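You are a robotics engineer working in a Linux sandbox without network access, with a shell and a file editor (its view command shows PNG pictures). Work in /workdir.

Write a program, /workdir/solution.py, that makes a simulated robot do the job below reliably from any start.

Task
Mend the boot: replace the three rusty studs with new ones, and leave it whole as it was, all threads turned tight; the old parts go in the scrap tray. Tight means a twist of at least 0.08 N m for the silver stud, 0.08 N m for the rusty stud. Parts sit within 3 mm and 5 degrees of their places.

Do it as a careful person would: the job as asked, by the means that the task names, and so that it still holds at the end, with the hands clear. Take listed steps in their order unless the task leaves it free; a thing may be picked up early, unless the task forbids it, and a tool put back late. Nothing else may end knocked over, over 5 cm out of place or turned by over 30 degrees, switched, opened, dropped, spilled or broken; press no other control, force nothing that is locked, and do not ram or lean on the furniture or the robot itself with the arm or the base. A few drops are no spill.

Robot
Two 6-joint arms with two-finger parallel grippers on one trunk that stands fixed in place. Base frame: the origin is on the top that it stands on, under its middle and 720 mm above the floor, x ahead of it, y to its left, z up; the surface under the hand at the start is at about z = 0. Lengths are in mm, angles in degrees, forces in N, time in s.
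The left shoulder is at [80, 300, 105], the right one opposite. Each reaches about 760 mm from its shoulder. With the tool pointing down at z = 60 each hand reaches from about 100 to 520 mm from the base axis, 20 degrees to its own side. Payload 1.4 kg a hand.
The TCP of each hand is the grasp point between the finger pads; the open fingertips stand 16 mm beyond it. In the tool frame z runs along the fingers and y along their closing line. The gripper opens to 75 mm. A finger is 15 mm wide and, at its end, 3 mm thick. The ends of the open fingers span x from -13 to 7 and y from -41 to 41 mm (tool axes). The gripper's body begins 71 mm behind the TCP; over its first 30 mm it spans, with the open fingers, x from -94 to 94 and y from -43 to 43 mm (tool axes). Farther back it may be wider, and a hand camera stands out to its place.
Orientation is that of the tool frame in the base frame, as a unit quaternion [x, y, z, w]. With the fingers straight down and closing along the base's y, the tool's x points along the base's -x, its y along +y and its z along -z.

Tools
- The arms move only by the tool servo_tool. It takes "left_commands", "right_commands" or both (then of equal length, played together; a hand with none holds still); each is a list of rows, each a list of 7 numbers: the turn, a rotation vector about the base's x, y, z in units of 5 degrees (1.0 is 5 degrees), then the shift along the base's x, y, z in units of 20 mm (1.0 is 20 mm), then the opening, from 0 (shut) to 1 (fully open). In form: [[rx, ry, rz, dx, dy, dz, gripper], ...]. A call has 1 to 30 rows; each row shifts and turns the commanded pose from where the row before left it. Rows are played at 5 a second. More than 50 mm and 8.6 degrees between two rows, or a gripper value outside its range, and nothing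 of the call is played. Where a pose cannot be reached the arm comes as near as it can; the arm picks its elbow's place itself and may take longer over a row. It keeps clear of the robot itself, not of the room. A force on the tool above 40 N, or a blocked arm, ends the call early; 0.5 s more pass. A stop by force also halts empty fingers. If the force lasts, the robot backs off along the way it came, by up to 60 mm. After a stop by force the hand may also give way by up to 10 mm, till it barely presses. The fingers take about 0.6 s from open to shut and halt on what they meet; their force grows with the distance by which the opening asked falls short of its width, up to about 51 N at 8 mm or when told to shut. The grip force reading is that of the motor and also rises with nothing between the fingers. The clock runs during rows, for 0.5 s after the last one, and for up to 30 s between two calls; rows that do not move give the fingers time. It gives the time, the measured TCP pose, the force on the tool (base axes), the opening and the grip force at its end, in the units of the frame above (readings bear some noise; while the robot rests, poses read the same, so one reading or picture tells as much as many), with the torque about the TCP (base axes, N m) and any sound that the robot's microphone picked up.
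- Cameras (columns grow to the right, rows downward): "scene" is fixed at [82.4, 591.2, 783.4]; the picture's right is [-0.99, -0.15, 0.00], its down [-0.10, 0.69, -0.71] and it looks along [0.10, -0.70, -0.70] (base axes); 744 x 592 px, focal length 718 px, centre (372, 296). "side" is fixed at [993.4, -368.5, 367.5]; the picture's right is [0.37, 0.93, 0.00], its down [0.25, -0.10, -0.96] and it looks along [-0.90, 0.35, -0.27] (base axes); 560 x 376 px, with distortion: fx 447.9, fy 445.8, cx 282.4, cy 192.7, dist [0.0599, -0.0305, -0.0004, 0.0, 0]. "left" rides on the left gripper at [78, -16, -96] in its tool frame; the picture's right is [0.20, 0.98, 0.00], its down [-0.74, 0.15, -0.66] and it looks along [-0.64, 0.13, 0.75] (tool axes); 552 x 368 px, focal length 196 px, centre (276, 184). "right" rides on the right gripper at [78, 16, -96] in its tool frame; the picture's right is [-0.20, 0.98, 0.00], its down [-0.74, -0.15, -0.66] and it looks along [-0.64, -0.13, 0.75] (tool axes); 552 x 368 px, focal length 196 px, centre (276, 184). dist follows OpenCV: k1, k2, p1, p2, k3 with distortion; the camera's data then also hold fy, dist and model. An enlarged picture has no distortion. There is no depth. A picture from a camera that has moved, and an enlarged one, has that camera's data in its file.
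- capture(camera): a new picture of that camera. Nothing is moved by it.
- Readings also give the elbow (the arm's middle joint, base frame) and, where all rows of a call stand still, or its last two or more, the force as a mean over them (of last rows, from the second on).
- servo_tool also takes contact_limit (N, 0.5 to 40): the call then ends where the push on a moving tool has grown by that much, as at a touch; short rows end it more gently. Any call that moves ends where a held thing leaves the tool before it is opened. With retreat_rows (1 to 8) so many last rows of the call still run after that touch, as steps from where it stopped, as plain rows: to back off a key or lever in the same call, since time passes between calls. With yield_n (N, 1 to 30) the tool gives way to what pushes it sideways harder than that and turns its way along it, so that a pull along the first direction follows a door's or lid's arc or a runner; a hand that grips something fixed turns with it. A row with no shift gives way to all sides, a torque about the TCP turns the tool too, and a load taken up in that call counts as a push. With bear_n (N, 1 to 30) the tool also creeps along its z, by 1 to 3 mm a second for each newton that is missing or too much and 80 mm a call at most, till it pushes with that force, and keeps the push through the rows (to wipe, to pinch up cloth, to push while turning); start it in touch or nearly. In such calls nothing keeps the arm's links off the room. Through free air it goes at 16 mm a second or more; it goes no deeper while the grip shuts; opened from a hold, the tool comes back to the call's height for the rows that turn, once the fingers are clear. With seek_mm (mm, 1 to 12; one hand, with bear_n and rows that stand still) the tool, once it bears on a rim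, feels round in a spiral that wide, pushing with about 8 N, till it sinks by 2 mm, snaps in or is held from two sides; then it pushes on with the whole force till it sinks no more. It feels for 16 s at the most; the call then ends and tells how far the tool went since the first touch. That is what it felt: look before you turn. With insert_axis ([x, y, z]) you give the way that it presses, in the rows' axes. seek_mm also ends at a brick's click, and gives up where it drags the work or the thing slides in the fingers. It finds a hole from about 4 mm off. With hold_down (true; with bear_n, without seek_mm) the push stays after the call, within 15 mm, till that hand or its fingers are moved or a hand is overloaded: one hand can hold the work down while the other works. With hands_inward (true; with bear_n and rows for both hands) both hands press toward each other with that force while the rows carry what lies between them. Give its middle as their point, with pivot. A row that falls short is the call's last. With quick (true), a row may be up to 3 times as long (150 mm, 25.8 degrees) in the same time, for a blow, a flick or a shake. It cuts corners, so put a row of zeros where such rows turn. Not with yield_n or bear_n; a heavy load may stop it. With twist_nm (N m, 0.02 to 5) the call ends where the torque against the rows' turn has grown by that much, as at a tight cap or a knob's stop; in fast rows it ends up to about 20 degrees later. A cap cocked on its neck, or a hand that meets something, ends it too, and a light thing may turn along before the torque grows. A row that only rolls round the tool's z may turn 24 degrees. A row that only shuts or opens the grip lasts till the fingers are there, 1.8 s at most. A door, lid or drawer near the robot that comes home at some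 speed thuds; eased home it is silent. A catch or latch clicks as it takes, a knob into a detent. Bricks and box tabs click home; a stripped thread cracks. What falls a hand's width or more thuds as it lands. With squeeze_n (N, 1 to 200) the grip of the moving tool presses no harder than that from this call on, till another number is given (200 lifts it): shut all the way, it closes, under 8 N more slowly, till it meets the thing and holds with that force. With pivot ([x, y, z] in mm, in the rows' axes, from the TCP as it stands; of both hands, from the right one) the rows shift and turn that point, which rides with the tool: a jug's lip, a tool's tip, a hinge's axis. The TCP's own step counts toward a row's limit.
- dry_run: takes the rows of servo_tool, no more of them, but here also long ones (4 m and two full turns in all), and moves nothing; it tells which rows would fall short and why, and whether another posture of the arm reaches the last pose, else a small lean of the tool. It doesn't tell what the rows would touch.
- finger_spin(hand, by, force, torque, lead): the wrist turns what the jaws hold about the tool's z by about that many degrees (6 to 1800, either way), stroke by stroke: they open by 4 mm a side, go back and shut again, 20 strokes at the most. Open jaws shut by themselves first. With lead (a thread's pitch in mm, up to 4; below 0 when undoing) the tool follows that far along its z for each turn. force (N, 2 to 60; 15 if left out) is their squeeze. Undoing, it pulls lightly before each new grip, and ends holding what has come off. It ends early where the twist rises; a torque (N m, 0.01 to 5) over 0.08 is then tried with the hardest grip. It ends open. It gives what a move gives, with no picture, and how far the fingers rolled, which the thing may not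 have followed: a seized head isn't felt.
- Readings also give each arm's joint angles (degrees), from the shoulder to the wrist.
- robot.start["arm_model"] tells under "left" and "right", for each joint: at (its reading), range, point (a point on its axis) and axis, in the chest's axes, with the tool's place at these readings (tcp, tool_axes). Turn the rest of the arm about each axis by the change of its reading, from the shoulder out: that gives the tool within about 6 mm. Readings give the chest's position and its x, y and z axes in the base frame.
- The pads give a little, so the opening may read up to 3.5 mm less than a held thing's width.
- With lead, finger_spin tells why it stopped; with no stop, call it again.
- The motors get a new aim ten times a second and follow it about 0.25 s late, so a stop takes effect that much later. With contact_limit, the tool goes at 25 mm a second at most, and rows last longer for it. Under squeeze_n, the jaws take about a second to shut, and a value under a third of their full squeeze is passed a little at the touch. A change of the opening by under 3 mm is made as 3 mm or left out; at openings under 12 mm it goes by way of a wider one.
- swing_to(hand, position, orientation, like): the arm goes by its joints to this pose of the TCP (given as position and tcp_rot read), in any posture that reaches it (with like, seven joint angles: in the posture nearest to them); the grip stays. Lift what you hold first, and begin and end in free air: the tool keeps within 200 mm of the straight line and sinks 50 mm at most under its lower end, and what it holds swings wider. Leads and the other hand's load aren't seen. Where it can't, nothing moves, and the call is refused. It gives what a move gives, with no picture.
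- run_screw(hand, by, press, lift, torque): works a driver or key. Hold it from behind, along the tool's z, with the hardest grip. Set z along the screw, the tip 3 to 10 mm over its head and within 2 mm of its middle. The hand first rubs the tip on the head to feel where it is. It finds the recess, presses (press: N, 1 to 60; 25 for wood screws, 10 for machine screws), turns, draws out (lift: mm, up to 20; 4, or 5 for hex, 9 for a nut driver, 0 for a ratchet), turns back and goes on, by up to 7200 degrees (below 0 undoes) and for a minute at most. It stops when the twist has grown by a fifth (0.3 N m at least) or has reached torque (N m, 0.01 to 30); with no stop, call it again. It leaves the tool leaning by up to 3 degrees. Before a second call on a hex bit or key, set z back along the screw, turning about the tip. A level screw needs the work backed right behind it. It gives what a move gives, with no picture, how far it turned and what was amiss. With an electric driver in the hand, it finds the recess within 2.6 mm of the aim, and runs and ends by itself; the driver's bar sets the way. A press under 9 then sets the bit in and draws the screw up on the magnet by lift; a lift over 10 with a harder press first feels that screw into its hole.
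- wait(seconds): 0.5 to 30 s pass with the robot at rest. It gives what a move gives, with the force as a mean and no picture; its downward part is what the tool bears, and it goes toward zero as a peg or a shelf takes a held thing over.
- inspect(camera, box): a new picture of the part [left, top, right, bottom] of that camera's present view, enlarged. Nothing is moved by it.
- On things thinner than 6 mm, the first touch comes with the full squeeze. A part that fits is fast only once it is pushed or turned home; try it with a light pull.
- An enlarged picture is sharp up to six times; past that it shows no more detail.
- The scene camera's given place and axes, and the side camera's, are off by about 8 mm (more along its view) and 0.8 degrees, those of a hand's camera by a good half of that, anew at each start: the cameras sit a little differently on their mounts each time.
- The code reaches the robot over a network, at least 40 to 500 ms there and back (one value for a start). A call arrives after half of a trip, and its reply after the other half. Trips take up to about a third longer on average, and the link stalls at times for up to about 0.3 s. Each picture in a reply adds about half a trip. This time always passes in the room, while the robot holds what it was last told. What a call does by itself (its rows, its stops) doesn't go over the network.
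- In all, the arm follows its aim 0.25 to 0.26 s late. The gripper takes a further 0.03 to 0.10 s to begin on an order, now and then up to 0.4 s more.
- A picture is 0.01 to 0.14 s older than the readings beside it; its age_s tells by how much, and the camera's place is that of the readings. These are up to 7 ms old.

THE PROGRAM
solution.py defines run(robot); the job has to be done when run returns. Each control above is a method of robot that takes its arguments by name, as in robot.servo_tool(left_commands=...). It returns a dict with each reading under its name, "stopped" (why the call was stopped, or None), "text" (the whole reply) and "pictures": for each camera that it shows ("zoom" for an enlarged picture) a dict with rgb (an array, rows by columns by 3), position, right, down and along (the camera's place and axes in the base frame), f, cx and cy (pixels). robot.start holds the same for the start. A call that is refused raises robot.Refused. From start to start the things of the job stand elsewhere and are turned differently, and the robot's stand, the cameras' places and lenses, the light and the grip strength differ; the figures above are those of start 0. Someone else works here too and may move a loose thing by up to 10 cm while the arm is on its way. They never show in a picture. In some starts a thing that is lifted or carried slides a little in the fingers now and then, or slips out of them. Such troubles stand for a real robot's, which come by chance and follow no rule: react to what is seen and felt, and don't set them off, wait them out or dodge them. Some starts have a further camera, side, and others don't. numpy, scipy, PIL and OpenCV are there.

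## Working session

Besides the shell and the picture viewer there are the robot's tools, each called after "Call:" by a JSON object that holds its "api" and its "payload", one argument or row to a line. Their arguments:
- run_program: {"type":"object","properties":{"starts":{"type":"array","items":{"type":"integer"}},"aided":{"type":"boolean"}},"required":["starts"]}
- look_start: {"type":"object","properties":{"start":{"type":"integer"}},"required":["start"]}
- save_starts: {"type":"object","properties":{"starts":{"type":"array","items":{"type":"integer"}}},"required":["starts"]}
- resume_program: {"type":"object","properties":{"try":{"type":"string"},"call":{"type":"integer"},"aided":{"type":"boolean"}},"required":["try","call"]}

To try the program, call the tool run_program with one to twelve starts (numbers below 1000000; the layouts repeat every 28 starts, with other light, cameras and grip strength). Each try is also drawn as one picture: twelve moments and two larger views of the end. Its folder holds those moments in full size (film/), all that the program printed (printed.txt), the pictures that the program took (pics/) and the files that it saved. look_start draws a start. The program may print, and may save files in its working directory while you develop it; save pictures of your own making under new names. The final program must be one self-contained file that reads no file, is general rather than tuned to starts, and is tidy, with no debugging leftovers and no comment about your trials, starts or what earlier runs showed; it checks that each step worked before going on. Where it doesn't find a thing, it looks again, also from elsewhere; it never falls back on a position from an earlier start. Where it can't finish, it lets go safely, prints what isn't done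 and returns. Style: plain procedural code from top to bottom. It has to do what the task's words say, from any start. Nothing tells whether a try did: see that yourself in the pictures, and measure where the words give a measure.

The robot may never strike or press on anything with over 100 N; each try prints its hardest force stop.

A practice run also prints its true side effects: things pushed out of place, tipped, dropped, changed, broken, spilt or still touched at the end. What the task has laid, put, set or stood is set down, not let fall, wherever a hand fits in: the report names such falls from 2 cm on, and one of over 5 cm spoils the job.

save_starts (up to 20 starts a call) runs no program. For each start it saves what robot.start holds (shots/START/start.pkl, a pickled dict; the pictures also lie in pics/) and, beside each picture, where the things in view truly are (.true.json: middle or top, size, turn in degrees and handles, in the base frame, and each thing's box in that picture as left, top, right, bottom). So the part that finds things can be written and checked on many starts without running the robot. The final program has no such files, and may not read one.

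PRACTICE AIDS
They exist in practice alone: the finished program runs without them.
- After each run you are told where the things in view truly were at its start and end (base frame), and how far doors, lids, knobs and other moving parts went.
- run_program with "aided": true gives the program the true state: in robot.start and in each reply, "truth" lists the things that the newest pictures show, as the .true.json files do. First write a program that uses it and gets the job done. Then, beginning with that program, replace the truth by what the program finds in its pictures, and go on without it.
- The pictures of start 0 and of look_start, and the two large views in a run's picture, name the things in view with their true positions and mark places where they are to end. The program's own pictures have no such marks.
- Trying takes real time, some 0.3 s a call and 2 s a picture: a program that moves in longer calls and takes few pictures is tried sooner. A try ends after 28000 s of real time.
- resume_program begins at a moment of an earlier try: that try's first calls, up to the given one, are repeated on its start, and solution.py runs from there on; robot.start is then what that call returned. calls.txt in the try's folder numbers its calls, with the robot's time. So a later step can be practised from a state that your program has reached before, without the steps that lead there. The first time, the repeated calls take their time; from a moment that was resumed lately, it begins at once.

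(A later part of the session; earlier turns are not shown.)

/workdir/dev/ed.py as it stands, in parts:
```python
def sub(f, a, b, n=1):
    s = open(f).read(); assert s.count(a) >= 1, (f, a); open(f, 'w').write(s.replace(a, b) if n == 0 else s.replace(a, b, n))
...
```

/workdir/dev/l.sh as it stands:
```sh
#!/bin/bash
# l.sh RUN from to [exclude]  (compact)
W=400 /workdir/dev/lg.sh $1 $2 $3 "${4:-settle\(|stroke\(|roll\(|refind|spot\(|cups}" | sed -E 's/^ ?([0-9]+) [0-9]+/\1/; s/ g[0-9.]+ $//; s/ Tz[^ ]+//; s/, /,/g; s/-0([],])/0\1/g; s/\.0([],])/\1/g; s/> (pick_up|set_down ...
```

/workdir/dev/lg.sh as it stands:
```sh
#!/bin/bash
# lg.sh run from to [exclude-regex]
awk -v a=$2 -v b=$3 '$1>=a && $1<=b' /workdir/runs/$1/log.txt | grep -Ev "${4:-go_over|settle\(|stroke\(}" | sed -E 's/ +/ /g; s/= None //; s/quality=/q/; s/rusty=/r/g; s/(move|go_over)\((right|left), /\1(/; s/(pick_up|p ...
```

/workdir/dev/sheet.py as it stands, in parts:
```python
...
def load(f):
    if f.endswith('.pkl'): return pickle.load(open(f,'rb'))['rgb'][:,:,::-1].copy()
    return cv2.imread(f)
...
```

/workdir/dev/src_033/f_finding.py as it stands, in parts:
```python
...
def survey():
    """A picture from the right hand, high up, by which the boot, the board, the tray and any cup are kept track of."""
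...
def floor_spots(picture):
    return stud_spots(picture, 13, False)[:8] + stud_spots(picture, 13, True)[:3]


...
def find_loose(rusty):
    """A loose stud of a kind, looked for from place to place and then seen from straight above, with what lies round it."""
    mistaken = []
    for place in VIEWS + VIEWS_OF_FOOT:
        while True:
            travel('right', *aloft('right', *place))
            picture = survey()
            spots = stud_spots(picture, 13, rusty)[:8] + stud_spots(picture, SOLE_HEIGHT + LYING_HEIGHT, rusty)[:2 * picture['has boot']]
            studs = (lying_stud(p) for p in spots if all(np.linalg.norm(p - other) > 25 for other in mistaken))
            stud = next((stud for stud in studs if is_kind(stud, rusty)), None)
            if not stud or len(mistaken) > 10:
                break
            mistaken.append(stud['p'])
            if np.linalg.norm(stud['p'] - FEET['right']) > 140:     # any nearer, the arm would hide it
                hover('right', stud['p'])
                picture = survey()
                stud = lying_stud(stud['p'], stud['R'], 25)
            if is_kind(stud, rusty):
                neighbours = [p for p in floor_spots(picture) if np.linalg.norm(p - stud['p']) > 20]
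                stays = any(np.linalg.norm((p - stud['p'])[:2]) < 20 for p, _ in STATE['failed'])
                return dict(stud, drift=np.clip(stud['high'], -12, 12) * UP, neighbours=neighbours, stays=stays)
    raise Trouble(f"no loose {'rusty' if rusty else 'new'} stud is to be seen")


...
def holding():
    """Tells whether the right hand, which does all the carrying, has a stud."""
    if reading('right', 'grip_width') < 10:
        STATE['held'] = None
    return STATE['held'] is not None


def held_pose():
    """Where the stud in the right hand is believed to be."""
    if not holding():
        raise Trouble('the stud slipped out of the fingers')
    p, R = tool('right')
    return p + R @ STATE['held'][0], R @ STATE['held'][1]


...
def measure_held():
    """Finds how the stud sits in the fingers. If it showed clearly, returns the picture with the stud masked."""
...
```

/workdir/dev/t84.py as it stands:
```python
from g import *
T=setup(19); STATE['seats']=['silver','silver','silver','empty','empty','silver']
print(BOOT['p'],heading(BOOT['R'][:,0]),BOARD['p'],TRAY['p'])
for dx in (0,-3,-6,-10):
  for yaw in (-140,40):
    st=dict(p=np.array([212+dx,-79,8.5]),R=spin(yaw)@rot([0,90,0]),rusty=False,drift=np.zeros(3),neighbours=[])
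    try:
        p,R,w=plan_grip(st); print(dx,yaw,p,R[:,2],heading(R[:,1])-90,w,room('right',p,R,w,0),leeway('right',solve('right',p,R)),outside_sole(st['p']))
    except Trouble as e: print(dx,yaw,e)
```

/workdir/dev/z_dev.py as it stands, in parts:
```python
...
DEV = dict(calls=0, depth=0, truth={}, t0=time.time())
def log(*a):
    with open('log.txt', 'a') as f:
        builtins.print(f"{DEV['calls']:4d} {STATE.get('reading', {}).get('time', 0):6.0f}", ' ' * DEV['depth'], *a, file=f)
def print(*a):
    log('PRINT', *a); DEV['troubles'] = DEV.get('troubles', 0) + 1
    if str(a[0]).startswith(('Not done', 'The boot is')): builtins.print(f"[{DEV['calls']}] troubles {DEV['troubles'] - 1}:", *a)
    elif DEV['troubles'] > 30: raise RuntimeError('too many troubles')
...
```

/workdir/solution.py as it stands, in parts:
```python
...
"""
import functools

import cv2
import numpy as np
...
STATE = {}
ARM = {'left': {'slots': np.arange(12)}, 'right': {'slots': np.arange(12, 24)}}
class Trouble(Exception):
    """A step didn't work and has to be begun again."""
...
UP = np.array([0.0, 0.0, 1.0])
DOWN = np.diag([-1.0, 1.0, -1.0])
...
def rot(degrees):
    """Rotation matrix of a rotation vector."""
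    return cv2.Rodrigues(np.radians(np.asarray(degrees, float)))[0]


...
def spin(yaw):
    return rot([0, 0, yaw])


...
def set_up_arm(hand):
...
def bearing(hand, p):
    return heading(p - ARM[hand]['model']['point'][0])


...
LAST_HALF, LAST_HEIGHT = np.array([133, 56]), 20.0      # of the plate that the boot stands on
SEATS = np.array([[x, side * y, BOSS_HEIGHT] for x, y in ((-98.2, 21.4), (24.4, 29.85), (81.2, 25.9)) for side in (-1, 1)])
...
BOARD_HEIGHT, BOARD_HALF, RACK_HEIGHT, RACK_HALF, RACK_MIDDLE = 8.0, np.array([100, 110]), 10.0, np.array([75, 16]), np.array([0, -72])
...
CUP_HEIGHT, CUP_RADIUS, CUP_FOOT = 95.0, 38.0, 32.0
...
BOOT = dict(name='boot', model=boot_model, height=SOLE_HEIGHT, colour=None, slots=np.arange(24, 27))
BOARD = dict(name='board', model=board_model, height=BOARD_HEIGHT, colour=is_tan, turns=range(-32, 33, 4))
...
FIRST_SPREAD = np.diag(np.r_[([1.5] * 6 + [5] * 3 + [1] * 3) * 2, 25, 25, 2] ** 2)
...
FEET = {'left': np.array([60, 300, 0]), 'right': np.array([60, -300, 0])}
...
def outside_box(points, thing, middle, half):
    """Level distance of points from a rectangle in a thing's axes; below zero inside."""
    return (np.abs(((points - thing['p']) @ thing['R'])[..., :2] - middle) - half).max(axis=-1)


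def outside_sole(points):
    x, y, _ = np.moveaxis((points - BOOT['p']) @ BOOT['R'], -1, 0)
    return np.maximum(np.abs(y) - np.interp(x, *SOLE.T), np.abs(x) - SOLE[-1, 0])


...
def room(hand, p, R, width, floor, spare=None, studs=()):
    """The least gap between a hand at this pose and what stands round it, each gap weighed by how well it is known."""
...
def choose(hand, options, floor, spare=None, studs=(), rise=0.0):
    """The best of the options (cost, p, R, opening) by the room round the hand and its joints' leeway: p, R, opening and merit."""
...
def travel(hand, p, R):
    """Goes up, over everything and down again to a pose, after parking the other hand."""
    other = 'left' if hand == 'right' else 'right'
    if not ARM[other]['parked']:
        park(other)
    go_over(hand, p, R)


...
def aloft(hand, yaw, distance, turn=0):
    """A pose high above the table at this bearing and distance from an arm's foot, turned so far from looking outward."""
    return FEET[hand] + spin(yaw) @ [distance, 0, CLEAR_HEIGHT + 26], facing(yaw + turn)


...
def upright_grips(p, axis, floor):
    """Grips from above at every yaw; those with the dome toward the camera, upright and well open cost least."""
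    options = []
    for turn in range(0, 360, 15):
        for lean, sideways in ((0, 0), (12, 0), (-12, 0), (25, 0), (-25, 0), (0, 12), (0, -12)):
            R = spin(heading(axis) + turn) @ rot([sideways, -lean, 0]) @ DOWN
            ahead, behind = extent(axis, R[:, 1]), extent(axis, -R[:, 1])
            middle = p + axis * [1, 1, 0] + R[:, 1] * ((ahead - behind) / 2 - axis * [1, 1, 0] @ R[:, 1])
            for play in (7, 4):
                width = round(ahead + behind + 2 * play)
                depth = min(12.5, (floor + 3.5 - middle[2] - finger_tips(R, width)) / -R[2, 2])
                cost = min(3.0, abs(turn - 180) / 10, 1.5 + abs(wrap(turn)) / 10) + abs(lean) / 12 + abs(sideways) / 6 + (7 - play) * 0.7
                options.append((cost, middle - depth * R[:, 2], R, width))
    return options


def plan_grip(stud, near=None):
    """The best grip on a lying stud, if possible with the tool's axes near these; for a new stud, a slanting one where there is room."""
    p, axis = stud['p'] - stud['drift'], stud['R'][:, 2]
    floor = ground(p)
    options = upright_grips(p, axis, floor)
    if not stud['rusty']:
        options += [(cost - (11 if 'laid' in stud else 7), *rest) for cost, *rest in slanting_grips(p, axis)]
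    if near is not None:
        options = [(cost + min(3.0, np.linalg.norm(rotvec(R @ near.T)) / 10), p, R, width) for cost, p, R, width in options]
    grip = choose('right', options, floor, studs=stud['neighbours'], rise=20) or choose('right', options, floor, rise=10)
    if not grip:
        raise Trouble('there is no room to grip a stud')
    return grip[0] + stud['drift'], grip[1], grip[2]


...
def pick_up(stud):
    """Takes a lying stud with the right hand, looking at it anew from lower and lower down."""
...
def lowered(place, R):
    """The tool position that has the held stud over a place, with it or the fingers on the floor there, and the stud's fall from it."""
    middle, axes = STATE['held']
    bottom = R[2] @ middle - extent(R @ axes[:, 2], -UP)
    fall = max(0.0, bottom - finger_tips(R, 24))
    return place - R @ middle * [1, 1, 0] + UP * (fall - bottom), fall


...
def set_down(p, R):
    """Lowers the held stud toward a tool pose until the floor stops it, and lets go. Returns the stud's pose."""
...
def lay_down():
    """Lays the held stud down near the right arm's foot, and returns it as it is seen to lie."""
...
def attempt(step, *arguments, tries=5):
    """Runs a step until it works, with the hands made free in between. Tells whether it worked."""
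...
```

```bash
cd /workdir/dev && cat > p9.py <<'E'
from ed import *
sub(H, """        for lean, sideways in ((0, 0), (12, 0), (-12, 0), (25, 0), (-25, 0), (0, 12), (0, -12)):
""", """        for lean, sideways in itertools.product((0, 12, -12, 25, -25, 36, -36), (0, 12, -12)):
""")
sub(A, "import functools\n", "import functools\nimport itertools\n")
sub(H, '''def plan_grip(stud, near=None):
    """The best grip on a lying stud, if possible with the tool's axes near these; for a new stud, a slanting one where there is room."""
''', '''def best_grip(stud, near=None):
    """The best grip on a lying stud, if possible with the tool's axes near these; for a new stud, a slanting one where there is room."""
''')
sub(H, """    grip = choose('right', options, floor, studs=stud['neighbours'], rise=20) or choose('right', options, floor, rise=10)
    if not grip:
""", """    return choose('right', options, floor, studs=stud['neighbours'], rise=20) or choose('right', options, floor, rise=10)


def plan_grip(stud, near=None):
    grip = best_grip(stud, near)
    if not grip:
""")
sub(F, """                return dict(stud, drift=np.clip(stud['high'], -12, 12) * UP, neighbours=neighbours, stays=stays)
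    raise Trouble(f"no loose {'rusty' if rusty else 'new'} stud is to be seen")
""", """                stud.update(drift=np.clip(stud['high'], -12, 12) * UP, neighbours=neighbours, stays=stays)
                if best_grip(stud):
                    return stud
    raise Trouble(f"no loose {'rusty' if rusty else 'new'} stud is to be seen where it can be gripped")
""")
sub(F, '''"""A loose stud of a kind, looked for from place to place and then seen from straight above, with what lies round it."""
    mistaken = []''', '''"""A loose stud of a kind that can be gripped, looked for from place to place and then seen from above, with what lies round it."""
    examined = []''')
sub(F, "mistaken", "examined", 0)
E
python p9.py && grep -n "examined" ../src/f_finding.py && cat > e21.py <<'E'


def cramped(rng, kind):
    for _ in range(4000):
        p = np.r_[rng.uniform([120, -620], [420, 40]), 0.0]
        cup = min([np.linalg.norm((p - c)[:2]) - CUP_RADIUS for c in STATE['cups']] + [999])
        if outside_box(p, BOOT, 0, LAST_HALF) < 22 or cup < 20 or outside_box(p, BOARD, 0, BOARD_HALF) < 15: continue
        if not 130 < np.linalg.norm(p - FEET['right']) < 370: continue
        if (outside_sole(p) < 50 and bearing('right', p) < 62) if kind == 'boot' else (cup < 28 and np.linalg.norm(p - FEET['right']) < 300): yield p

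def main(robot):
    global stud_spots
    STATE.update({'robot': robot, 'reading': robot.start, 'seats': ['unknown'] * len(SEATS), 'spread': FIRST_SPREAD.copy(),
                  'held': None, 'offered to': None, 'cups': [], 'failed': []})
    for hand in ARM: set_up_arm(hand)
    attempt(get_bearings)
    rng, all_spots, out = np.random.default_rng(int(BOOT['p'][0] * 7)), stud_spots, []
    def fetch():
        if not holding(): pick_up(find_loose(False))
        held_pose()
    def lay(kind, where):
        travel('right', *aloft('right', -10, 140)); spots = floor_spots(survey()); measure_held()
        for n, place in enumerate(itertools.chain(itertools.islice(cramped(rng, kind), 8), itertools.islice(cramped(rng, 'boot'), 8))):
            if any(np.linalg.norm((place - s)[:2]) < 40 for s in spots): continue
            options = []
            for yaw, lean, side in itertools.product(range(0, 360, 15), (0, 12, -12, 25, -25, 36, -36), (0, 12, -12, 24, -24)):
                R = spin(yaw) @ rot([side, -lean, 0]) @ DOWN; p, fall = lowered(place, R); options.append((fall / 2 + 3 * abs((R @ STATE['held'][1])[2, 2]), p, R, 30))
            pose = choose('right', options, 0.0, rise=15)
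            if pose: break
        log('CRAMPED', place, 'sole %.0f' % outside_sole(place))
        travel('right', pose[0] + 35 * UP, pose[1]); where.append(set_down(*pose[:2])[0])
    for kind in ('boot', 'cup', 'boot', 'boot'):
        where = []; stud_spots = all_spots; STATE['failed'] = []
        if not attempt(fetch) or not attempt(lay, kind, where, tries=1): out.append('x'); continue
        stud_spots = lambda pic, h, r: [p for p in all_spots(pic, h, r) if np.linalg.norm((p - where[0])[:2]) < 45]
        n = DEV.get('troubles', 0); ok = attempt(fetch, tries=6); stud_spots = all_spots
        log('RESULT', ok, DEV.get('troubles', 0) - n); out.append(f"{'ok' if ok else 'FAIL'}{DEV.get('troubles', 0) - n}")
        if ok:
            def again(): pick_up(lay_down())
            out[-1] += '+' if attempt(again, tries=1) else '-'
    attempt(free_hand); attempt(clear_hands); builtins.print(out)
E
cd .. && dev/b.sh dev/e21.py; cd dev; export OMP_NUM_THREADS=1; python t84.py
```

```text
148:    examined = []
154:            studs = (lying_stud(p) for p in spots if all(np.linalg.norm(p - other) > 25 for other in examined))
156:            if not stud or len(examined) > 10:
158:            examined.append(stud['p'])
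[131.  11. 107.] -96.00000000000001 [ 278. -326.    8.] [ 318. -326.   30.]
0 -140 [210.93 -83.29  20.45] [ 0.03  0.29 -0.96] 41.275031635125686 31 0.7593584825861057 44.732865553940655 46.227681594337035
0 40 [213.6  -84.23  19.51] [-0.05  0.46 -0.89] 72.62188397415221 29 5.595936013642475 39.16582517949422 46.227681594337035
-3 -140 [209.09 -83.38  20.4 ] [-0.05  0.29 -0.96] 56.27503163512566 33 0.5908989811638818 46.41843085040935 43.352220345243246
-3 40 [210.6  -84.23  19.51] [-0.05  0.46 -0.89] 72.62188397415221 29 4.445751514004959 38.67409026570547 43.352220345243246
-6 -140 [206.09 -83.38  20.4 ] [-0.05  0.29 -0.96] 56.27503163512566 33 0.38635067850422045 46.55499114046817 40.47675909614944
-6 40 [207.6  -84.23  19.51] [-0.05  0.46 -0.89] 72.62188397415221 35 2.009503869843847 38.188563157856095 40.47675909614944
-10 -140 [202.58 -82.88  20.5 ] [-0.12  0.26 -0.96] 71.27503163512566 35 0.46370741511320546 42.811634258662515 36.64281076402438
-10 40 [204.5  -81.73  20.41] [-0.12  0.26 -0.96] 71.27503163512566 35 0.3775762215365077 42.7485899037259 36.64281076402438
```

Call:
{"api": "run_program", "payload": {
  "starts": [411,419,397,401,395,398,404,415],
  "aided": true
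}}

```text
start 411: the program ran to its end; ended at 412 s after 239 calls; force stops 0; side effects: none; picture: runs/035_start411/film.png
truly, at the start (base frame, mm): football boot middle [131.0, 11.0, 57.0], turned -96.0 degrees; silver stud middle [239.0, -259.0, 17.0], turned -174.0 degrees; silver stud middle [162.0, 107.0, 120.0], turned -96.0 degrees; silver stud middle [99.0, -11.0, 120.0], turned -96.0 degrees; silver stud middle [314.0, -169.0, 9.0], turned 53.0 degrees; silver stud middle [269.0, -155.0, 9.0], turned -65.0 degrees; silver stud middle [149.0, -73.0, 120.0], turned -96.0 degrees; rusty stud middle [120.0, 111.0, 120.0], turned -96.0 degrees; rusty stud middle [159.0, -17.0, 120.0], turned -96.0 degrees; rusty stud middle [97.0, -68.0, 120.0], turned -96.0 degrees; scrap tray top [318.0, -326.0, 12.0], turned -91.0 degrees; black right sandal middle [366.0, 310.0, 40.0], turned 136.0 degrees; scrap tray middle [318.0, -326.0, 19.0], turned -91.0 degrees; black sandal sole middle [529.0, -332.0, 15.0], turned -99.0 degrees; stud board middle [278.0, -326.0, 9.0], turned -91.0 degrees; steel pump dish middle [580.0, 292.0, 95.0], slid to -0.0 (shut 0.0, open 6.0)
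truly, at the end (base frame, mm): football boot middle [131.0, 11.0, 57.0], turned -96.0 degrees; silver stud middle [239.0, -259.0, 17.0], turned -174.0 degrees; silver stud middle [162.0, 107.0, 120.0], turned -96.0 degrees; silver stud middle [99.0, -11.0, 120.0], turned -96.0 degrees; silver stud middle [205.0, -386.0, 27.0], turned -61.0 degrees; silver stud middle [156.0, -381.0, 9.0], turned 26.0 degrees; silver stud middle [149.0, -73.0, 120.0], turned -96.0 degrees; rusty stud middle [120.0, 111.0, 120.0], turned -96.0 degrees; rusty stud middle [159.0, -17.0, 120.0], turned -96.0 degrees; rusty stud middle [97.0, -68.0, 120.0], turned -96.0 degrees; scrap tray top [318.0, -326.0, 12.0], turned -91.0 degrees; stud board middle [278.0, -326.0, 9.0], turned -91.0 degrees; scrap tray middle [318.0, -326.0, 19.0], turned -91.0 degrees; black right sandal middle [366.0, 310.0, 40.0], turned 136.0 degrees; cream brush cup middle [260.0, -520.0, 48.0], turned -90.0 degrees; sponge middle [400.0, -560.0, 16.0]
truly, parts that move: steel pump dish slides from 0 (shut) to 6 (open) mm: -0 at the start, -0 to -0 on the way, -0 at the end
['ok0+', 'ok0-', 'ok0+', 'ok0-']

start 419: the program ran to its end; ended at 407 s after 279 calls; force stops 0; side effects: none; picture: runs/035_start419/film.png
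truly, at the start (base frame, mm): football boot middle [132.0, 23.0, 57.0], turned -81.0 degrees; silver stud middle [295.0, -129.0, 9.0], turned -42.0 degrees; silver stud middle [139.0, 124.0, 120.0], turned -81.0 degrees; silver stud middle [106.0, -6.0, 120.0], turned -81.0 degrees; silver stud middle [368.0, -112.0, 9.0], turned -109.0 degrees; silver stud middle [292.0, -390.0, 9.0], turned -120.0 degrees; silver stud middle [170.0, -54.0, 120.0], turned -81.0 degrees; rusty stud middle [96.0, 117.0, 120.0], turned -81.0 degrees; rusty stud middle [166.0, 3.0, 120.0], turned -81.0 degrees; rusty stud middle [119.0, -61.0, 120.0], turned -81.0 degrees; scrap tray top [383.0, -276.0, 12.0], turned -94.0 degrees; scrap tray middle [383.0, -276.0, 19.0], turned -94.0 degrees; black right sandal middle [416.0, 360.0, 40.0], turned 136.0 degrees; stud board middle [343.0, -274.0, 9.0], turned -94.0 degrees; pale blue toothbrush middle [415.0, 191.0, 7.0], turned 95.0 degrees; black sandal sole middle [551.0, -294.0, 15.0], turned -84.0 degrees
truly, at the end (base frame, mm): football boot middle [132.0, 23.0, 57.0], turned -81.0 degrees; silver stud middle [295.0, -129.0, 9.0], turned -42.0 degrees; silver stud middle [139.0, 124.0, 120.0], turned -81.0 degrees; silver stud middle [106.0, -6.0, 120.0], turned -81.0 degrees; silver stud middle [188.0, -190.0, 9.0], turned -115.0 degrees; silver stud middle [292.0, -390.0, 9.0], turned -120.0 degrees; silver stud middle [170.0, -54.0, 120.0], turned -81.0 degrees; rusty stud middle [96.0, 117.0, 120.0], turned -81.0 degrees; rusty stud middle [166.0, 3.0, 120.0], turned -81.0 degrees; rusty stud middle [119.0, -61.0, 120.0], turned -81.0 degrees; scrap tray top [383.0, -276.0, 12.0], turned -94.0 degrees; stud board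 middle [343.0, -274.0, 9.0], turned -94.0 degrees; cream brush cup middle [310.0, -470.0, 48.0], turned -90.0 degrees; scrap tray middle [383.0, -276.0, 19.0], turned -94.0 degrees; black right sandal middle [416.0, 360.0, 40.0], turned 136.0 degrees; sponge middle [450.0, -510.0, 16.0]
truly, parts that move: steel pump dish slides from 0 (shut) to 6 (open) mm: -0 at the start, -0 to -0 on the way, -0 at the end
['ok0+', 'ok1+', 'ok0+', 'ok0+']

start 397: the program ran to its end; ended at 370 s after 225 calls; force stops 0; side effects: none; picture: runs/035_start397/film.png
truly, at the start (base frame, mm): football boot middle [149.0, 56.0, 57.0], turned -75.0 degrees; silver stud middle [346.0, -349.0, 17.0], turned 37.0 degrees; silver stud middle [143.0, 157.0, 120.0], turned -75.0 degrees; silver stud middle [126.0, 24.0, 120.0], turned -75.0 degrees; silver stud middle [204.0, -345.0, 9.0], turned 59.0 degrees; silver stud middle [229.0, -139.0, 9.0], turned 2.0 degrees; silver stud middle [195.0, -16.0, 120.0], turned -75.0 degrees; rusty stud middle [102.0, 145.0, 120.0], turned -75.0 degrees; rusty stud middle [184.0, 40.0, 120.0], turned -75.0 degrees; rusty stud middle [145.0, -30.0, 120.0], turned -75.0 degrees; scrap tray top [431.0, -185.0, 12.0], turned 117.0 degrees; black right sandal middle [416.0, 360.0, 40.0], turned 136.0 degrees; stud board middle [398.0, -254.0, 9.0], turned -86.0 degrees; pale blue toothbrush middle [415.0, 191.0, 7.0], turned 95.0 degrees; scrap tray middle [431.0, -185.0, 19.0], turned 117.0 degrees; cream brush cup middle [310.0, -470.0, 48.0], turned -90.0 degrees
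truly, at the end (base frame, mm): football boot middle [149.0, 56.0, 57.0], turned -75.0 degrees; silver stud middle [346.0, -349.0, 17.0], turned 37.0 degrees; silver stud middle [143.0, 157.0, 120.0], turned -75.0 degrees; silver stud middle [126.0, 24.0, 120.0], turned -75.0 degrees; silver stud middle [204.0, -345.0, 9.0], turned 59.0 degrees; silver stud middle [174.0, -334.0, 9.0], turned -78.0 degrees; silver stud middle [195.0, -16.0, 120.0], turned -75.0 degrees; rusty stud middle [102.0, 145.0, 120.0], turned -75.0 degrees; rusty stud middle [184.0, 40.0, 120.0], turned -75.0 degrees; rusty stud middle [145.0, -30.0, 120.0], turned -75.0 degrees; scrap tray top [431.0, -185.0, 12.0], turned 117.0 degrees; cream brush cup middle [310.0, -470.0, 48.0], turned -90.0 degrees; stud board middle [398.0, -254.0, 9.0], turned -86.0 degrees; black right sandal middle [416.0, 360.0, 40.0], turned 136.0 degrees; scrap tray middle [431.0, -185.0, 19.0], turned 117.0 degrees; sponge middle [450.0, -510.0, 16.0]
['ok0+', 'ok0+', 'ok0+', 'ok0-']

start 401: the program ran to its end; ended at 537 s after 288 calls; force stops 0; side effects: none; picture: runs/035_start401/film.png
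truly, at the start (base frame, mm): football boot middle [223.0, 47.0, 57.0], turned -81.0 degrees; silver stud middle [307.0, -102.0, 9.0], turned -96.0 degrees; silver stud middle [229.0, 147.0, 120.0], turned -81.0 degrees; silver stud middle [198.0, 18.0, 120.0], turned -81.0 degrees; silver stud middle [235.0, -109.0, 9.0], turned -121.0 degrees; silver stud middle [280.0, -387.0, 9.0], turned -4.0 degrees; silver stud middle [262.0, -29.0, 120.0], turned -81.0 degrees; rusty stud middle [186.0, 140.0, 120.0], turned -81.0 degrees; rusty stud middle [257.0, 28.0, 120.0], turned -81.0 degrees; rusty stud middle [211.0, -38.0, 120.0], turned -81.0 degrees; scrap tray top [412.0, -237.0, 12.0], turned -97.0 degrees; black right sandal middle [416.0, 360.0, 40.0], turned 136.0 degrees; scrap tray middle [412.0, -237.0, 19.0], turned -97.0 degrees; stud board middle [373.0, -232.0, 9.0], turned -97.0 degrees; pale blue toothbrush middle [415.0, 191.0, 7.0], turned 95.0 degrees; cream brush cup middle [310.0, -470.0, 48.0], turned -90.0 degrees
truly, at the end (base frame, mm): football boot middle [223.0, 47.0, 57.0], turned -81.0 degrees; silver stud middle [307.0, -102.0, 9.0], turned -96.0 degrees; silver stud middle [229.0, 147.0, 120.0], turned -81.0 degrees; silver stud middle [198.0, 18.0, 120.0], turned -81.0 degrees; silver stud middle [235.0, -109.0, 9.0], turned -121.0 degrees; silver stud middle [299.0, -246.0, 27.0], turned -40.0 degrees; silver stud middle [262.0, -29.0, 120.0], turned -81.0 degrees; rusty stud middle [186.0, 140.0, 120.0], turned -81.0 degrees; rusty stud middle [257.0, 28.0, 120.0], turned -81.0 degrees; rusty stud middle [211.0, -38.0, 120.0], turned -81.0 degrees; scrap tray top [412.0, -237.0, 12.0], turned -97.0 degrees; cream brush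 cup middle [310.0, -470.0, 48.0], turned -90.0 degrees; stud board middle [373.0, -232.0, 9.0], turned -97.0 degrees; scrap tray middle [412.0, -237.0, 19.0], turned -97.0 degrees; black right sandal middle [416.0, 360.0, 40.0], turned 136.0 degrees; sponge middle [450.0, -510.0, 16.0]
['ok0+', 'ok1+', 'ok0+', 'ok0+']

start 395: the program ran to its end; ended at 437 s after 259 calls; force stops 0; side effects: none; picture: runs/035_start395/film.png
truly, at the start (base frame, mm): football boot middle [196.0, 57.0, 57.0], turned -86.0 degrees; silver stud middle [232.0, -287.0, 9.0], turned 91.0 degrees; silver stud middle [212.0, 157.0, 120.0], turned -86.0 degrees; silver stud middle [168.0, 31.0, 120.0], turned -86.0 degrees; silver stud middle [228.0, -115.0, 9.0], turned -60.0 degrees; silver stud middle [340.0, -369.0, 9.0], turned 179.0 degrees; silver stud middle [227.0, -22.0, 120.0], turned -86.0 degrees; rusty stud middle [169.0, 154.0, 120.0], turned -86.0 degrees; rusty stud middle [228.0, 35.0, 120.0], turned -86.0 degrees; rusty stud middle [175.0, -26.0, 120.0], turned -86.0 degrees; scrap tray top [430.0, -236.0, 12.0], turned -88.0 degrees; black right sandal middle [416.0, 360.0, 40.0], turned 136.0 degrees; scrap tray middle [430.0, -236.0, 19.0], turned -88.0 degrees; stud board middle [390.0, -237.0, 9.0], turned -88.0 degrees; pale blue toothbrush middle [415.0, 191.0, 7.0], turned 95.0 degrees; cream brush cup middle [310.0, -470.0, 48.0], turned -90.0 degrees
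truly, at the end (base frame, mm): football boot middle [196.0, 57.0, 57.0], turned -86.0 degrees; silver stud middle [359.0, -199.0, 17.0], turned 98.0 degrees; silver stud middle [212.0, 157.0, 120.0], turned -86.0 degrees; silver stud middle [168.0, 31.0, 120.0], turned -86.0 degrees; silver stud middle [180.0, -118.0, 9.0], turned 15.0 degrees; silver stud middle [340.0, -369.0, 9.0], turned 179.0 degrees; silver stud middle [227.0, -22.0, 120.0], turned -86.0 degrees; rusty stud middle [169.0, 154.0, 120.0], turned -86.0 degrees; rusty stud middle [228.0, 35.0, 120.0], turned -86.0 degrees; rusty stud middle [175.0, -26.0, 120.0], turned -86.0 degrees; scrap tray top [430.0, -236.0, 12.0], turned -88.0 degrees; cream brush cup middle [310.0, -470.0, 48.0], turned -90.0 degrees; stud board middle [390.0, -237.0, 9.0], turned -88.0 degrees; black right sandal middle [416.0, 360.0, 40.0], turned 136.0 degrees; scrap tray middle [430.0, -236.0, 19.0], turned -88.0 degrees; sponge middle [450.0, -510.0, 16.0]
['ok1+', 'ok1+', 'ok0+', 'ok0-']

start 398: the program ran to its end; ended at 939 s after 434 calls; force stops 0; side effects: none; picture: runs/035_start398/film.png
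truly, at the start (base frame, mm): football boot middle [225.0, 54.0, 57.0], turned -95.0 degrees; silver stud middle [218.0, -122.0, 9.0], turned 167.0 degrees; silver stud middle [255.0, 150.0, 120.0], turned -95.0 degrees; silver stud middle [193.0, 32.0, 120.0], turned -95.0 degrees; silver stud middle [204.0, -215.0, 9.0], turned -77.0 degrees; silver stud middle [264.0, -378.0, 9.0], turned 28.0 degrees; silver stud middle [243.0, -29.0, 120.0], turned -95.0 degrees; rusty stud middle [212.0, 154.0, 120.0], turned -95.0 degrees; rusty stud middle [252.0, 27.0, 120.0], turned -95.0 degrees; rusty stud middle [191.0, -25.0, 120.0], turned -95.0 degrees; scrap tray top [427.0, -214.0, 12.0], turned -81.0 degrees; black right sandal middle [416.0, 360.0, 40.0], turned 136.0 degrees; scrap tray middle [427.0, -214.0, 19.0], turned -81.0 degrees; stud board middle [388.0, -220.0, 9.0], turned -81.0 degrees; pale blue toothbrush middle [415.0, 191.0, 7.0], turned 95.0 degrees; cream brush cup middle [310.0, -470.0, 48.0], turned -90.0 degrees
truly, at the end (base frame, mm): football boot middle [225.0, 54.0, 57.0], turned -95.0 degrees; silver stud middle [220.0, -66.0, 9.0], turned -152.0 degrees; silver stud middle [255.0, 150.0, 120.0], turned -95.0 degrees; silver stud middle [193.0, 32.0, 120.0], turned -95.0 degrees; silver stud middle [204.0, -215.0, 9.0], turned -77.0 degrees; silver stud middle [324.0, -285.0, 27.0], turned -148.0 degrees; silver stud middle [243.0, -29.0, 120.0], turned -95.0 degrees; rusty stud middle [212.0, 154.0, 120.0], turned -95.0 degrees; rusty stud middle [252.0, 27.0, 120.0], turned -95.0 degrees; rusty stud middle [191.0, -25.0, 120.0], turned -95.0 degrees; scrap tray top [427.0, -214.0, 12.0], turned -81.0 degrees; cream brush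 cup middle [310.0, -470.0, 48.0], turned -90.0 degrees; black right sandal middle [416.0, 360.0, 40.0], turned 136.0 degrees; stud board middle [388.0, -220.0, 9.0], turned -81.0 degrees; scrap tray middle [427.0, -214.0, 19.0], turned -81.0 degrees; sponge middle [450.0, -510.0, 16.0]
['FAIL6', 'ok1+', 'ok0+', 'ok1+']

start 404: the program ran to its end; ended at 395 s after 270 calls; force stops 0; side effects: none; picture: runs/035_start404/film.png
truly, at the start (base frame, mm): football boot middle [306.0, 18.0, 57.0], turned -89.0 degrees; silver stud middle [432.0, -180.0, 10.0], turned 4.0 degrees; silver stud middle [326.0, 116.0, 120.0], turned -89.0 degrees; silver stud middle [276.0, -7.0, 120.0], turned -89.0 degrees; silver stud middle [207.0, -200.0, 9.0], turned -16.0 degrees; silver stud middle [223.0, -329.0, 9.0], turned -136.0 degrees; silver stud middle [333.0, -63.0, 120.0], turned -89.0 degrees; rusty stud middle [283.0, 116.0, 120.0], turned -89.0 degrees; rusty stud middle [336.0, -6.0, 120.0], turned -89.0 degrees; rusty stud middle [281.0, -64.0, 120.0], turned -89.0 degrees; scrap tray top [426.0, -294.0, 12.0], turned -99.0 degrees; scrap tray middle [426.0, -294.0, 19.0], turned -99.0 degrees; stud board middle [386.0, -288.0, 9.0], turned -99.0 degrees; black right sandal middle [416.0, 360.0, 40.0], turned 136.0 degrees; pale blue toothbrush middle [415.0, 191.0, 7.0], turned 95.0 degrees; cream brush cup middle [310.0, -470.0, 48.0], turned -90.0 degrees
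truly, at the end (base frame, mm): football boot middle [306.0, 18.0, 57.0], turned -89.0 degrees; silver stud middle [432.0, -180.0, 10.0], turned 4.0 degrees; silver stud middle [326.0, 116.0, 120.0], turned -89.0 degrees; silver stud middle [276.0, -7.0, 120.0], turned -89.0 degrees; silver stud middle [353.0, -311.0, 17.0], turned 83.0 degrees; silver stud middle [163.0, -450.0, 9.0], turned 150.0 degrees; silver stud middle [333.0, -63.0, 120.0], turned -89.0 degrees; rusty stud middle [283.0, 116.0, 120.0], turned -89.0 degrees; rusty stud middle [336.0, -6.0, 120.0], turned -89.0 degrees; rusty stud middle [281.0, -64.0, 120.0], turned -89.0 degrees; scrap tray top [426.0, -294.0, 12.0], turned -99.0 degrees; cream brush cup middle [310.0, -470.0, 48.0], turned -90.0 degrees; stud board middle [386.0, -288.0, 9.0], turned -99.0 degrees; scrap tray middle [426.0, -294.0, 19.0], turned -99.0 degrees; black right sandal middle [416.0, 360.0, 40.0], turned 136.0 degrees; sponge middle [450.0, -510.0, 16.0]
['ok0+', 'ok1+', 'ok0-', 'ok0+']

start 415: the program ran to its end; ended at 381 s after 256 calls; force stops 0; side effects: none; picture: runs/035_start415/film.png
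truly, at the start (base frame, mm): football boot middle [176.0, 22.0, 57.0], turned -67.0 degrees; silver stud middle [209.0, -191.0, 9.0], turned 103.0 degrees; silver stud middle [157.0, 121.0, 120.0], turned -67.0 degrees; silver stud middle [158.0, -13.0, 120.0], turned -67.0 degrees; silver stud middle [254.0, -410.0, 9.0], turned -10.0 degrees; silver stud middle [383.0, -113.0, 9.0], turned 15.0 degrees; silver stud middle [233.0, -43.0, 120.0], turned -67.0 degrees; rusty stud middle [117.0, 103.0, 120.0], turned -67.0 degrees; rusty stud middle [213.0, 11.0, 120.0], turned -67.0 degrees; rusty stud middle [185.0, -63.0, 120.0], turned -67.0 degrees; scrap tray top [372.0, -271.0, 12.0], turned -91.0 degrees; scrap tray middle [372.0, -271.0, 19.0], turned -91.0 degrees; black right sandal middle [416.0, 360.0, 40.0], turned 136.0 degrees; stud board middle [332.0, -270.0, 9.0], turned -91.0 degrees; pale blue toothbrush middle [415.0, 191.0, 7.0], turned 95.0 degrees; cream brush cup middle [310.0, -470.0, 48.0], turned -90.0 degrees
truly, at the end (base frame, mm): football boot middle [176.0, 22.0, 57.0], turned -67.0 degrees; silver stud middle [209.0, -191.0, 9.0], turned 103.0 degrees; silver stud middle [157.0, 121.0, 120.0], turned -67.0 degrees; silver stud middle [158.0, -13.0, 120.0], turned -67.0 degrees; silver stud middle [254.0, -410.0, 9.0], turned -10.0 degrees; silver stud middle [264.0, -203.0, 27.0], turned 166.0 degrees; silver stud middle [233.0, -43.0, 120.0], turned -67.0 degrees; rusty stud middle [117.0, 103.0, 120.0], turned -67.0 degrees; rusty stud middle [213.0, 11.0, 120.0], turned -67.0 degrees; rusty stud middle [185.0, -63.0, 120.0], turned -67.0 degrees; scrap tray top [371.0, -271.0, 12.0], turned -91.0 degrees; stud board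 middle [331.0, -270.0, 9.0], turned -91.0 degrees; cream brush cup middle [310.0, -470.0, 48.0], turned -90.0 degrees; scrap tray middle [371.0, -271.0, 19.0], turned -91.0 degrees; black right sandal middle [416.0, 360.0, 40.0], turned 136.0 degrees; sponge middle [450.0, -510.0, 16.0]
['ok0+', 'ok0+', 'ok0+', 'ok0+']
```

```bash
cd /workdir/runs; for d in 035_start*; do echo "== $d"; grep -E "CRAMPED|PRINT|RESULT|SOUND|STOP|ODD" $d/log.txt | sed 's/  */ /g' | cut -c1-140; done
```

```text
== 035_start395
 36 61 CRAMPED [ 219.2 -106.8 0. ] sole 32
 54 95 PRINT fetch: a stud is not where it was seen
 72 126 RESULT True 1
 102 172 CRAMPED [ 256.2 -470.5 0. ] sole 398
 120 206 PRINT fetch: a stud is not where it was seen
 137 234 RESULT True 1
 163 276 CRAMPED [ 203.7 -106.8 0. ] sole 32
 189 320 RESULT True 0
 219 365 CRAMPED [ 184.3 -115. 0. ] sole 39
 245 411 RESULT True 0
 258 433 PRINT again: a stud is not where it was seen
== 035_start397
 35 65 CRAMPED [182.4 -97.1 0. ] sole 28
 60 107 RESULT True 0
 87 147 CRAMPED [ 268.8 -415.5 0. ] sole 358
 113 189 RESULT True 0
 140 229 CRAMPED [219.4 -99.5 0. ] sole 40
 165 270 RESULT True 0
 192 309 CRAMPED [ 207.6 -102.2 0. ] sole 39
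 218 351 RESULT True 0
 223 365 STOP stopped in row 3 (right hand): the held thing left the tool; the commanded pose is now the measured one
 223 365 PRINT again: stopped in row 3 (right hand): the held thing left the tool; the commanded pose is now the measured one
== 035_start398
 38 74 CRAMPED [293.8 -61.3 0. ] sole 46
 56 110 PRINT fetch: a stud is not where it was seen
 84 184 PRINT fetch: no loose new stud is to be seen where it can be gripped
 112 257 PRINT fetch: no loose new stud is to be seen where it can be gripped
 140 329 PRINT fetch: no loose new stud is to be seen where it can be gripped
 169 402 PRINT fetch: no loose new stud is to be seen where it can be gripped
 198 476 PRINT fetch: no loose new stud is to be seen where it can be gripped
 198 476 RESULT False 6
 218 509 CRAMPED [ 251.1 -491.6 0. ] sole 405
 236 547 PRINT fetch: a stud is not where it was seen
 253 582 RESULT True 1
 279 630 CRAMPED [ 251.4 -119.8 0. ] sole 40
 305 676 RESULT True 0
 331 719 CRAMPED [297.1 -16.5 0. ] sole 32
 378 834 PRINT fetch: no loose new stud is to be seen where it can be gripped
 397 868 RESULT True 1
== 035_start401
 39 77 CRAMPED [312. -33.9 0. ] sole 47
 68 132 RESULT True 0
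 94 178 CRAMPED [ 243.4 -507.5 0. ] sole 419
 112 216 PRINT fetch: a stud is not where it was seen
 132 251 RESULT True 1
 162 300 CRAMPED [304.6 -22.8 0. ] sole 40
 196 365 RESULT True 0
 226 416 CRAMPED [306.4 -38.7 0. ] sole 45
 252 468 RESULT True 0
== 035_start404
 37 57 CRAMPED [ 247.6 -158.8 0. ] sole 50
 64 95 RESULT True 0
 89 128 CRAMPED [ 246.5 -446. 0. ] sole 330
 103 154 PRINT fetch: a place is out of reach
 121 179 RESULT True 1
 146 214 CRAMPED [199.7 -53.5 0. ] sole 49
 174 256 RESULT True 0
 188 278 PRINT again: a stud is not where it was seen
 209 304 CRAMPED [ 344.7 -156.8 0. ] sole 47
 235 342 RESULT True 0
== 035_start411
 33 64 CRAMPED [216.5 -61.5 0. ] sole 48
 64 120 RESULT True 0
 91 159 CRAMPED [ 208. -468.3 0. ] sole 336
 116 205 RESULT True 0
 131 233 ODD ["right hand out of reach, approached as far as the arm can: row 1 (row 1: the arm would meet the robot's body; short by 6.0 mm
 132 234 PRINT again: the right hand could not go where it was sent
 153 264 CRAMPED [205.4 -30.4 0. ] sole 36
 180 312 RESULT True 0
 207 351 CRAMPED [ 160. -156. 0.] sole 46
 233 396 RESULT True 0
 237 407 STOP stopped in row 14 (right hand): the held thing left the tool; the commanded pose is now the measured one
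 237 407 PRINT again: stopped in row 14 (right hand): the held thing left the tool; the commanded pose is now the measured one
== 035_start415
 37 61 CRAMPED [ 217. -148.7 0. ] sole 48
 62 99 RESULT True 0
 88 136 CRAMPED [ 239.3 -473.5 0. ] sole 353
 113 176 RESULT True 0
 139 209 CRAMPED [ 215.5 -124.3 0. ] sole 24
 165 250 RESULT True 0
 192 285 CRAMPED [275.8 -43.7 0. ] sole 48
 220 328 RESULT True 0
== 035_start419
 35 59 CRAMPED [ 199.7 -134.9 0. ] sole 44
 62 98 RESULT True 0
 88 131 CRAMPED [ 331.5 -416.3 0. ] sole 331
 108 160 PRINT fetch: a stud is not where it was seen
 125 185 RESULT True 1
 152 224 CRAMPED [ 162.8 -145.6 0. ] sole 38
 180 264 RESULT True 0
 208 304 CRAMPED [228.3 -36. 0. ] sole 45
 242 353 RESULT True 0
```

```bash
cd /workdir; W=200 dev/l.sh 035_start398 38 72 "go_over|spot\(" | head -50; ls runs/035_start398/pk | tr '\n' ' ' | cut -c1-400; cat dev/v.py
```

```text
38 measure_held() = pic ([-2.5,-1.3,15.2],<y-133 z[0.64,0.7,0.32]>) world ([203,-327,166.2],<y-237 z[-0.45,0.79,-0.42]>)TRUE silver [204,-325,166] yaw-146.0 tilt113 z[153,180] 
38 CRAMPED [293.8 -61.3 0. ] sole 46
39 > set_down
40 move([298.3,-65.4,31.4],<y-87 z[-0.2,0.42,-0.89]>) -> r [297.7,-66.2,32] <y-87 z[-0.2,0.42,-0.89]> F[0.6,-0.1,1.4] w21.1
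41 move([298.3,-65.4,26.4],<y-87 z[-0.2,0.42,-0.89]>) -> r [297.9,-65.4,26.6] <y-88 z[-0.2,0.42,-0.88]> F[-0.3,-0.5,0.7] w21.1
42 move([298.3,-65.4,22.9],<y-87 z[-0.2,0.42,-0.89]>) -> r [297,-65.3,22.2] <y-87 z[-0.2,0.42,-0.89]> F[2.8,1.2,2.2] w21.1
43 move([298.3,-65.4,19.4],<y-87 z[-0.2,0.42,-0.89]>) -> r [297.7,-66,21.9] <y-87 z[-0.2,0.42,-0.88]> F[-0.6,-0.4,3.5] w21.1
44 move([298.3,-65.4,15.9],<y-87 z[-0.2,0.42,-0.89]>) -> r [296.4,-63.4,21.2] <y-87 z[-0.21,0.43,-0.88]> F[-0.5,-0.4,4.3] w21.1
45 move([296.4,-63.4,20.2],<y-87 z[-0.2,0.42,-0.89]>) -> r [296.5,-62.9,22] <y-87 z[-0.2,0.43,-0.88]> F[2.7,-0.6,0.1] w21.1
47 move([296.5,-63,47.7],<y-87 z[-0.2,0.43,-0.88]>) -> r [296.2,-63.3,45.7] <y-87 z[-0.2,0.43,-0.88]> F[0.2,0.2,-1.3] w32.1
47 < set_down = ([292,-58.7,7.8],<y45 z[0.65,0.75,-0.15]>) 
47 > find_loose(False)
49 cups ([309.6,-471,96.3])
50 lying_stud = {p=[291.2,-60.8,10.9] R=<y46 z[0.7,0.72,0.02]> q0.52 high=2.31 rFalse} TRUE silver [293,-58,9] yaw136.0 tilt90 z[0,17] 
52 refind q0.78 d [-1.6,0,-1.6] [-0.3,-0.6,0.1]
53 lying_stud = {p=[290.8,-59.8,6.8] R=<y46 z[0.7,0.72,0.01]> q0.49 high=-1.77 rFalse} TRUE silver [293,-58,9] yaw136.0 tilt90 z[0,17] 
53 < find_loose = {p=[290.8,-59.8,6.8] R=<y46 z[0.7,0.72,0.01]> q0.49 high=-1.77 rFalse drift=[0,0,-1.8] stays=False} 
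53 > pick_up
53 plan_grip = ([291.6,-62.7,18.7],<y47 z[0,0.29,-0.96]>,31) 
56 lying_stud = {p=[277.3,-49.8,7.4] R=<y49 z[0.44,0.48,-0.76]> q0.02 high=-5.47 rFalse} TRUE none 
56 PRINT fetch: a stud is not where it was seen
56 > find_loose(False)
58 cups ([306.2,-468.3,96.2])
60 cups ([313.1,-471.6,96.4])
62 refind q0.77 d [-0.6,-1.9,2.7] [-0.2,-0.2,-0.3]
66 cups ([308.7,-468.6,92.6])
68 cups ([311,-469.2,96.3])
70 refind q0.72 d [0,-0.3,-0.2] [0.2,0.5,0.4]
0006.pkl 0008.pkl 0010.pkl 0012.pkl 0014.pkl 0015.pkl 0017.pkl 0018.pkl 0020.pkl 0021.pkl 0024.pkl 0026.pkl 0035.pkl 0037.pkl 0038.pkl 0049.pkl 0050.pkl 0052.pkl 0053.pkl 0056.pkl 0058.pkl 0060.pkl 0062.pkl 0064.pkl 0066.pkl 0068.pkl 0070.pkl 0072.pkl 0074.pkl 0076.pkl 0078.pkl 0080.pkl 0082.pkl 0084.pkl 0086.pkl 0088.pkl 0090.pkl 0092.pkl 0094.pkl 0096.pkl 0098.pkl 0100.pkl 0102.pkl 0104.pkl 0106
# usage: v.py run cols scale n n n ...   (draws boot/board edges as believed on whole pictures)
from g import *
run,cols,sc=sys.argv[1],int(sys.argv[2]),float(sys.argv[3]); ims=[]
for n in sys.argv[4:]:
    pic=pk(run,int(n.rstrip('bBh'))); im=bgr(pic,n)
    if n[-1]=='b': draw(pic,visible(pic,boot_model,BOOT['p'],BOOT['R']),im)
    if n[-1]=='B':
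        spot(BOARD,pic); spot(TRAY,pic); draw(pic,visible(pic,board_model,BOARD['p'],BOARD['R']),im); draw(pic,visible(pic,tray_model,TRAY['p'],TRAY['R']),im,(0,0,255))
    if n[-1]=='h':
        measure_held.__globals__['look']=lambda *a: pic
        measure_held(); draw(pic,visible(pic,stud_model,*held_pose()),im)
    ims.append(im)
sheet(ims,cols,scale=sc)
```

```bash
cd /workdir/dev; python v.py 035_start398 3 0.8 52 62 70 72 74 76; python - <<'E'
import pickle,glob
for n in (56,62,70,74,76):
    d=pickle.load(open(f'/workdir/runs/035_start398/pk/{n:04d}.pkl','rb')); print(n,[(t['centre']) for t in d['truth'] if t['name']=='silver stud' and t['centre'][2]<60])
E
```

```text
56 [[220.0, -66.0, 9.0], [204.0, -215.0, 9.0], [264.0, -378.0, 9.0]]
62 [[220.0, -66.0, 9.0], [204.0, -215.0, 9.0], [264.0, -378.0, 9.0]]
70 [[220.0, -66.0, 9.0], [204.0, -215.0, 9.0], [264.0, -378.0, 9.0]]
74 [[220.0, -66.0, 9.0], [204.0, -215.0, 9.0], [264.0, -378.0, 9.0]]
76 [[220.0, -66.0, 9.0], [204.0, -215.0, 9.0], [264.0, -378.0, 9.0]]
```

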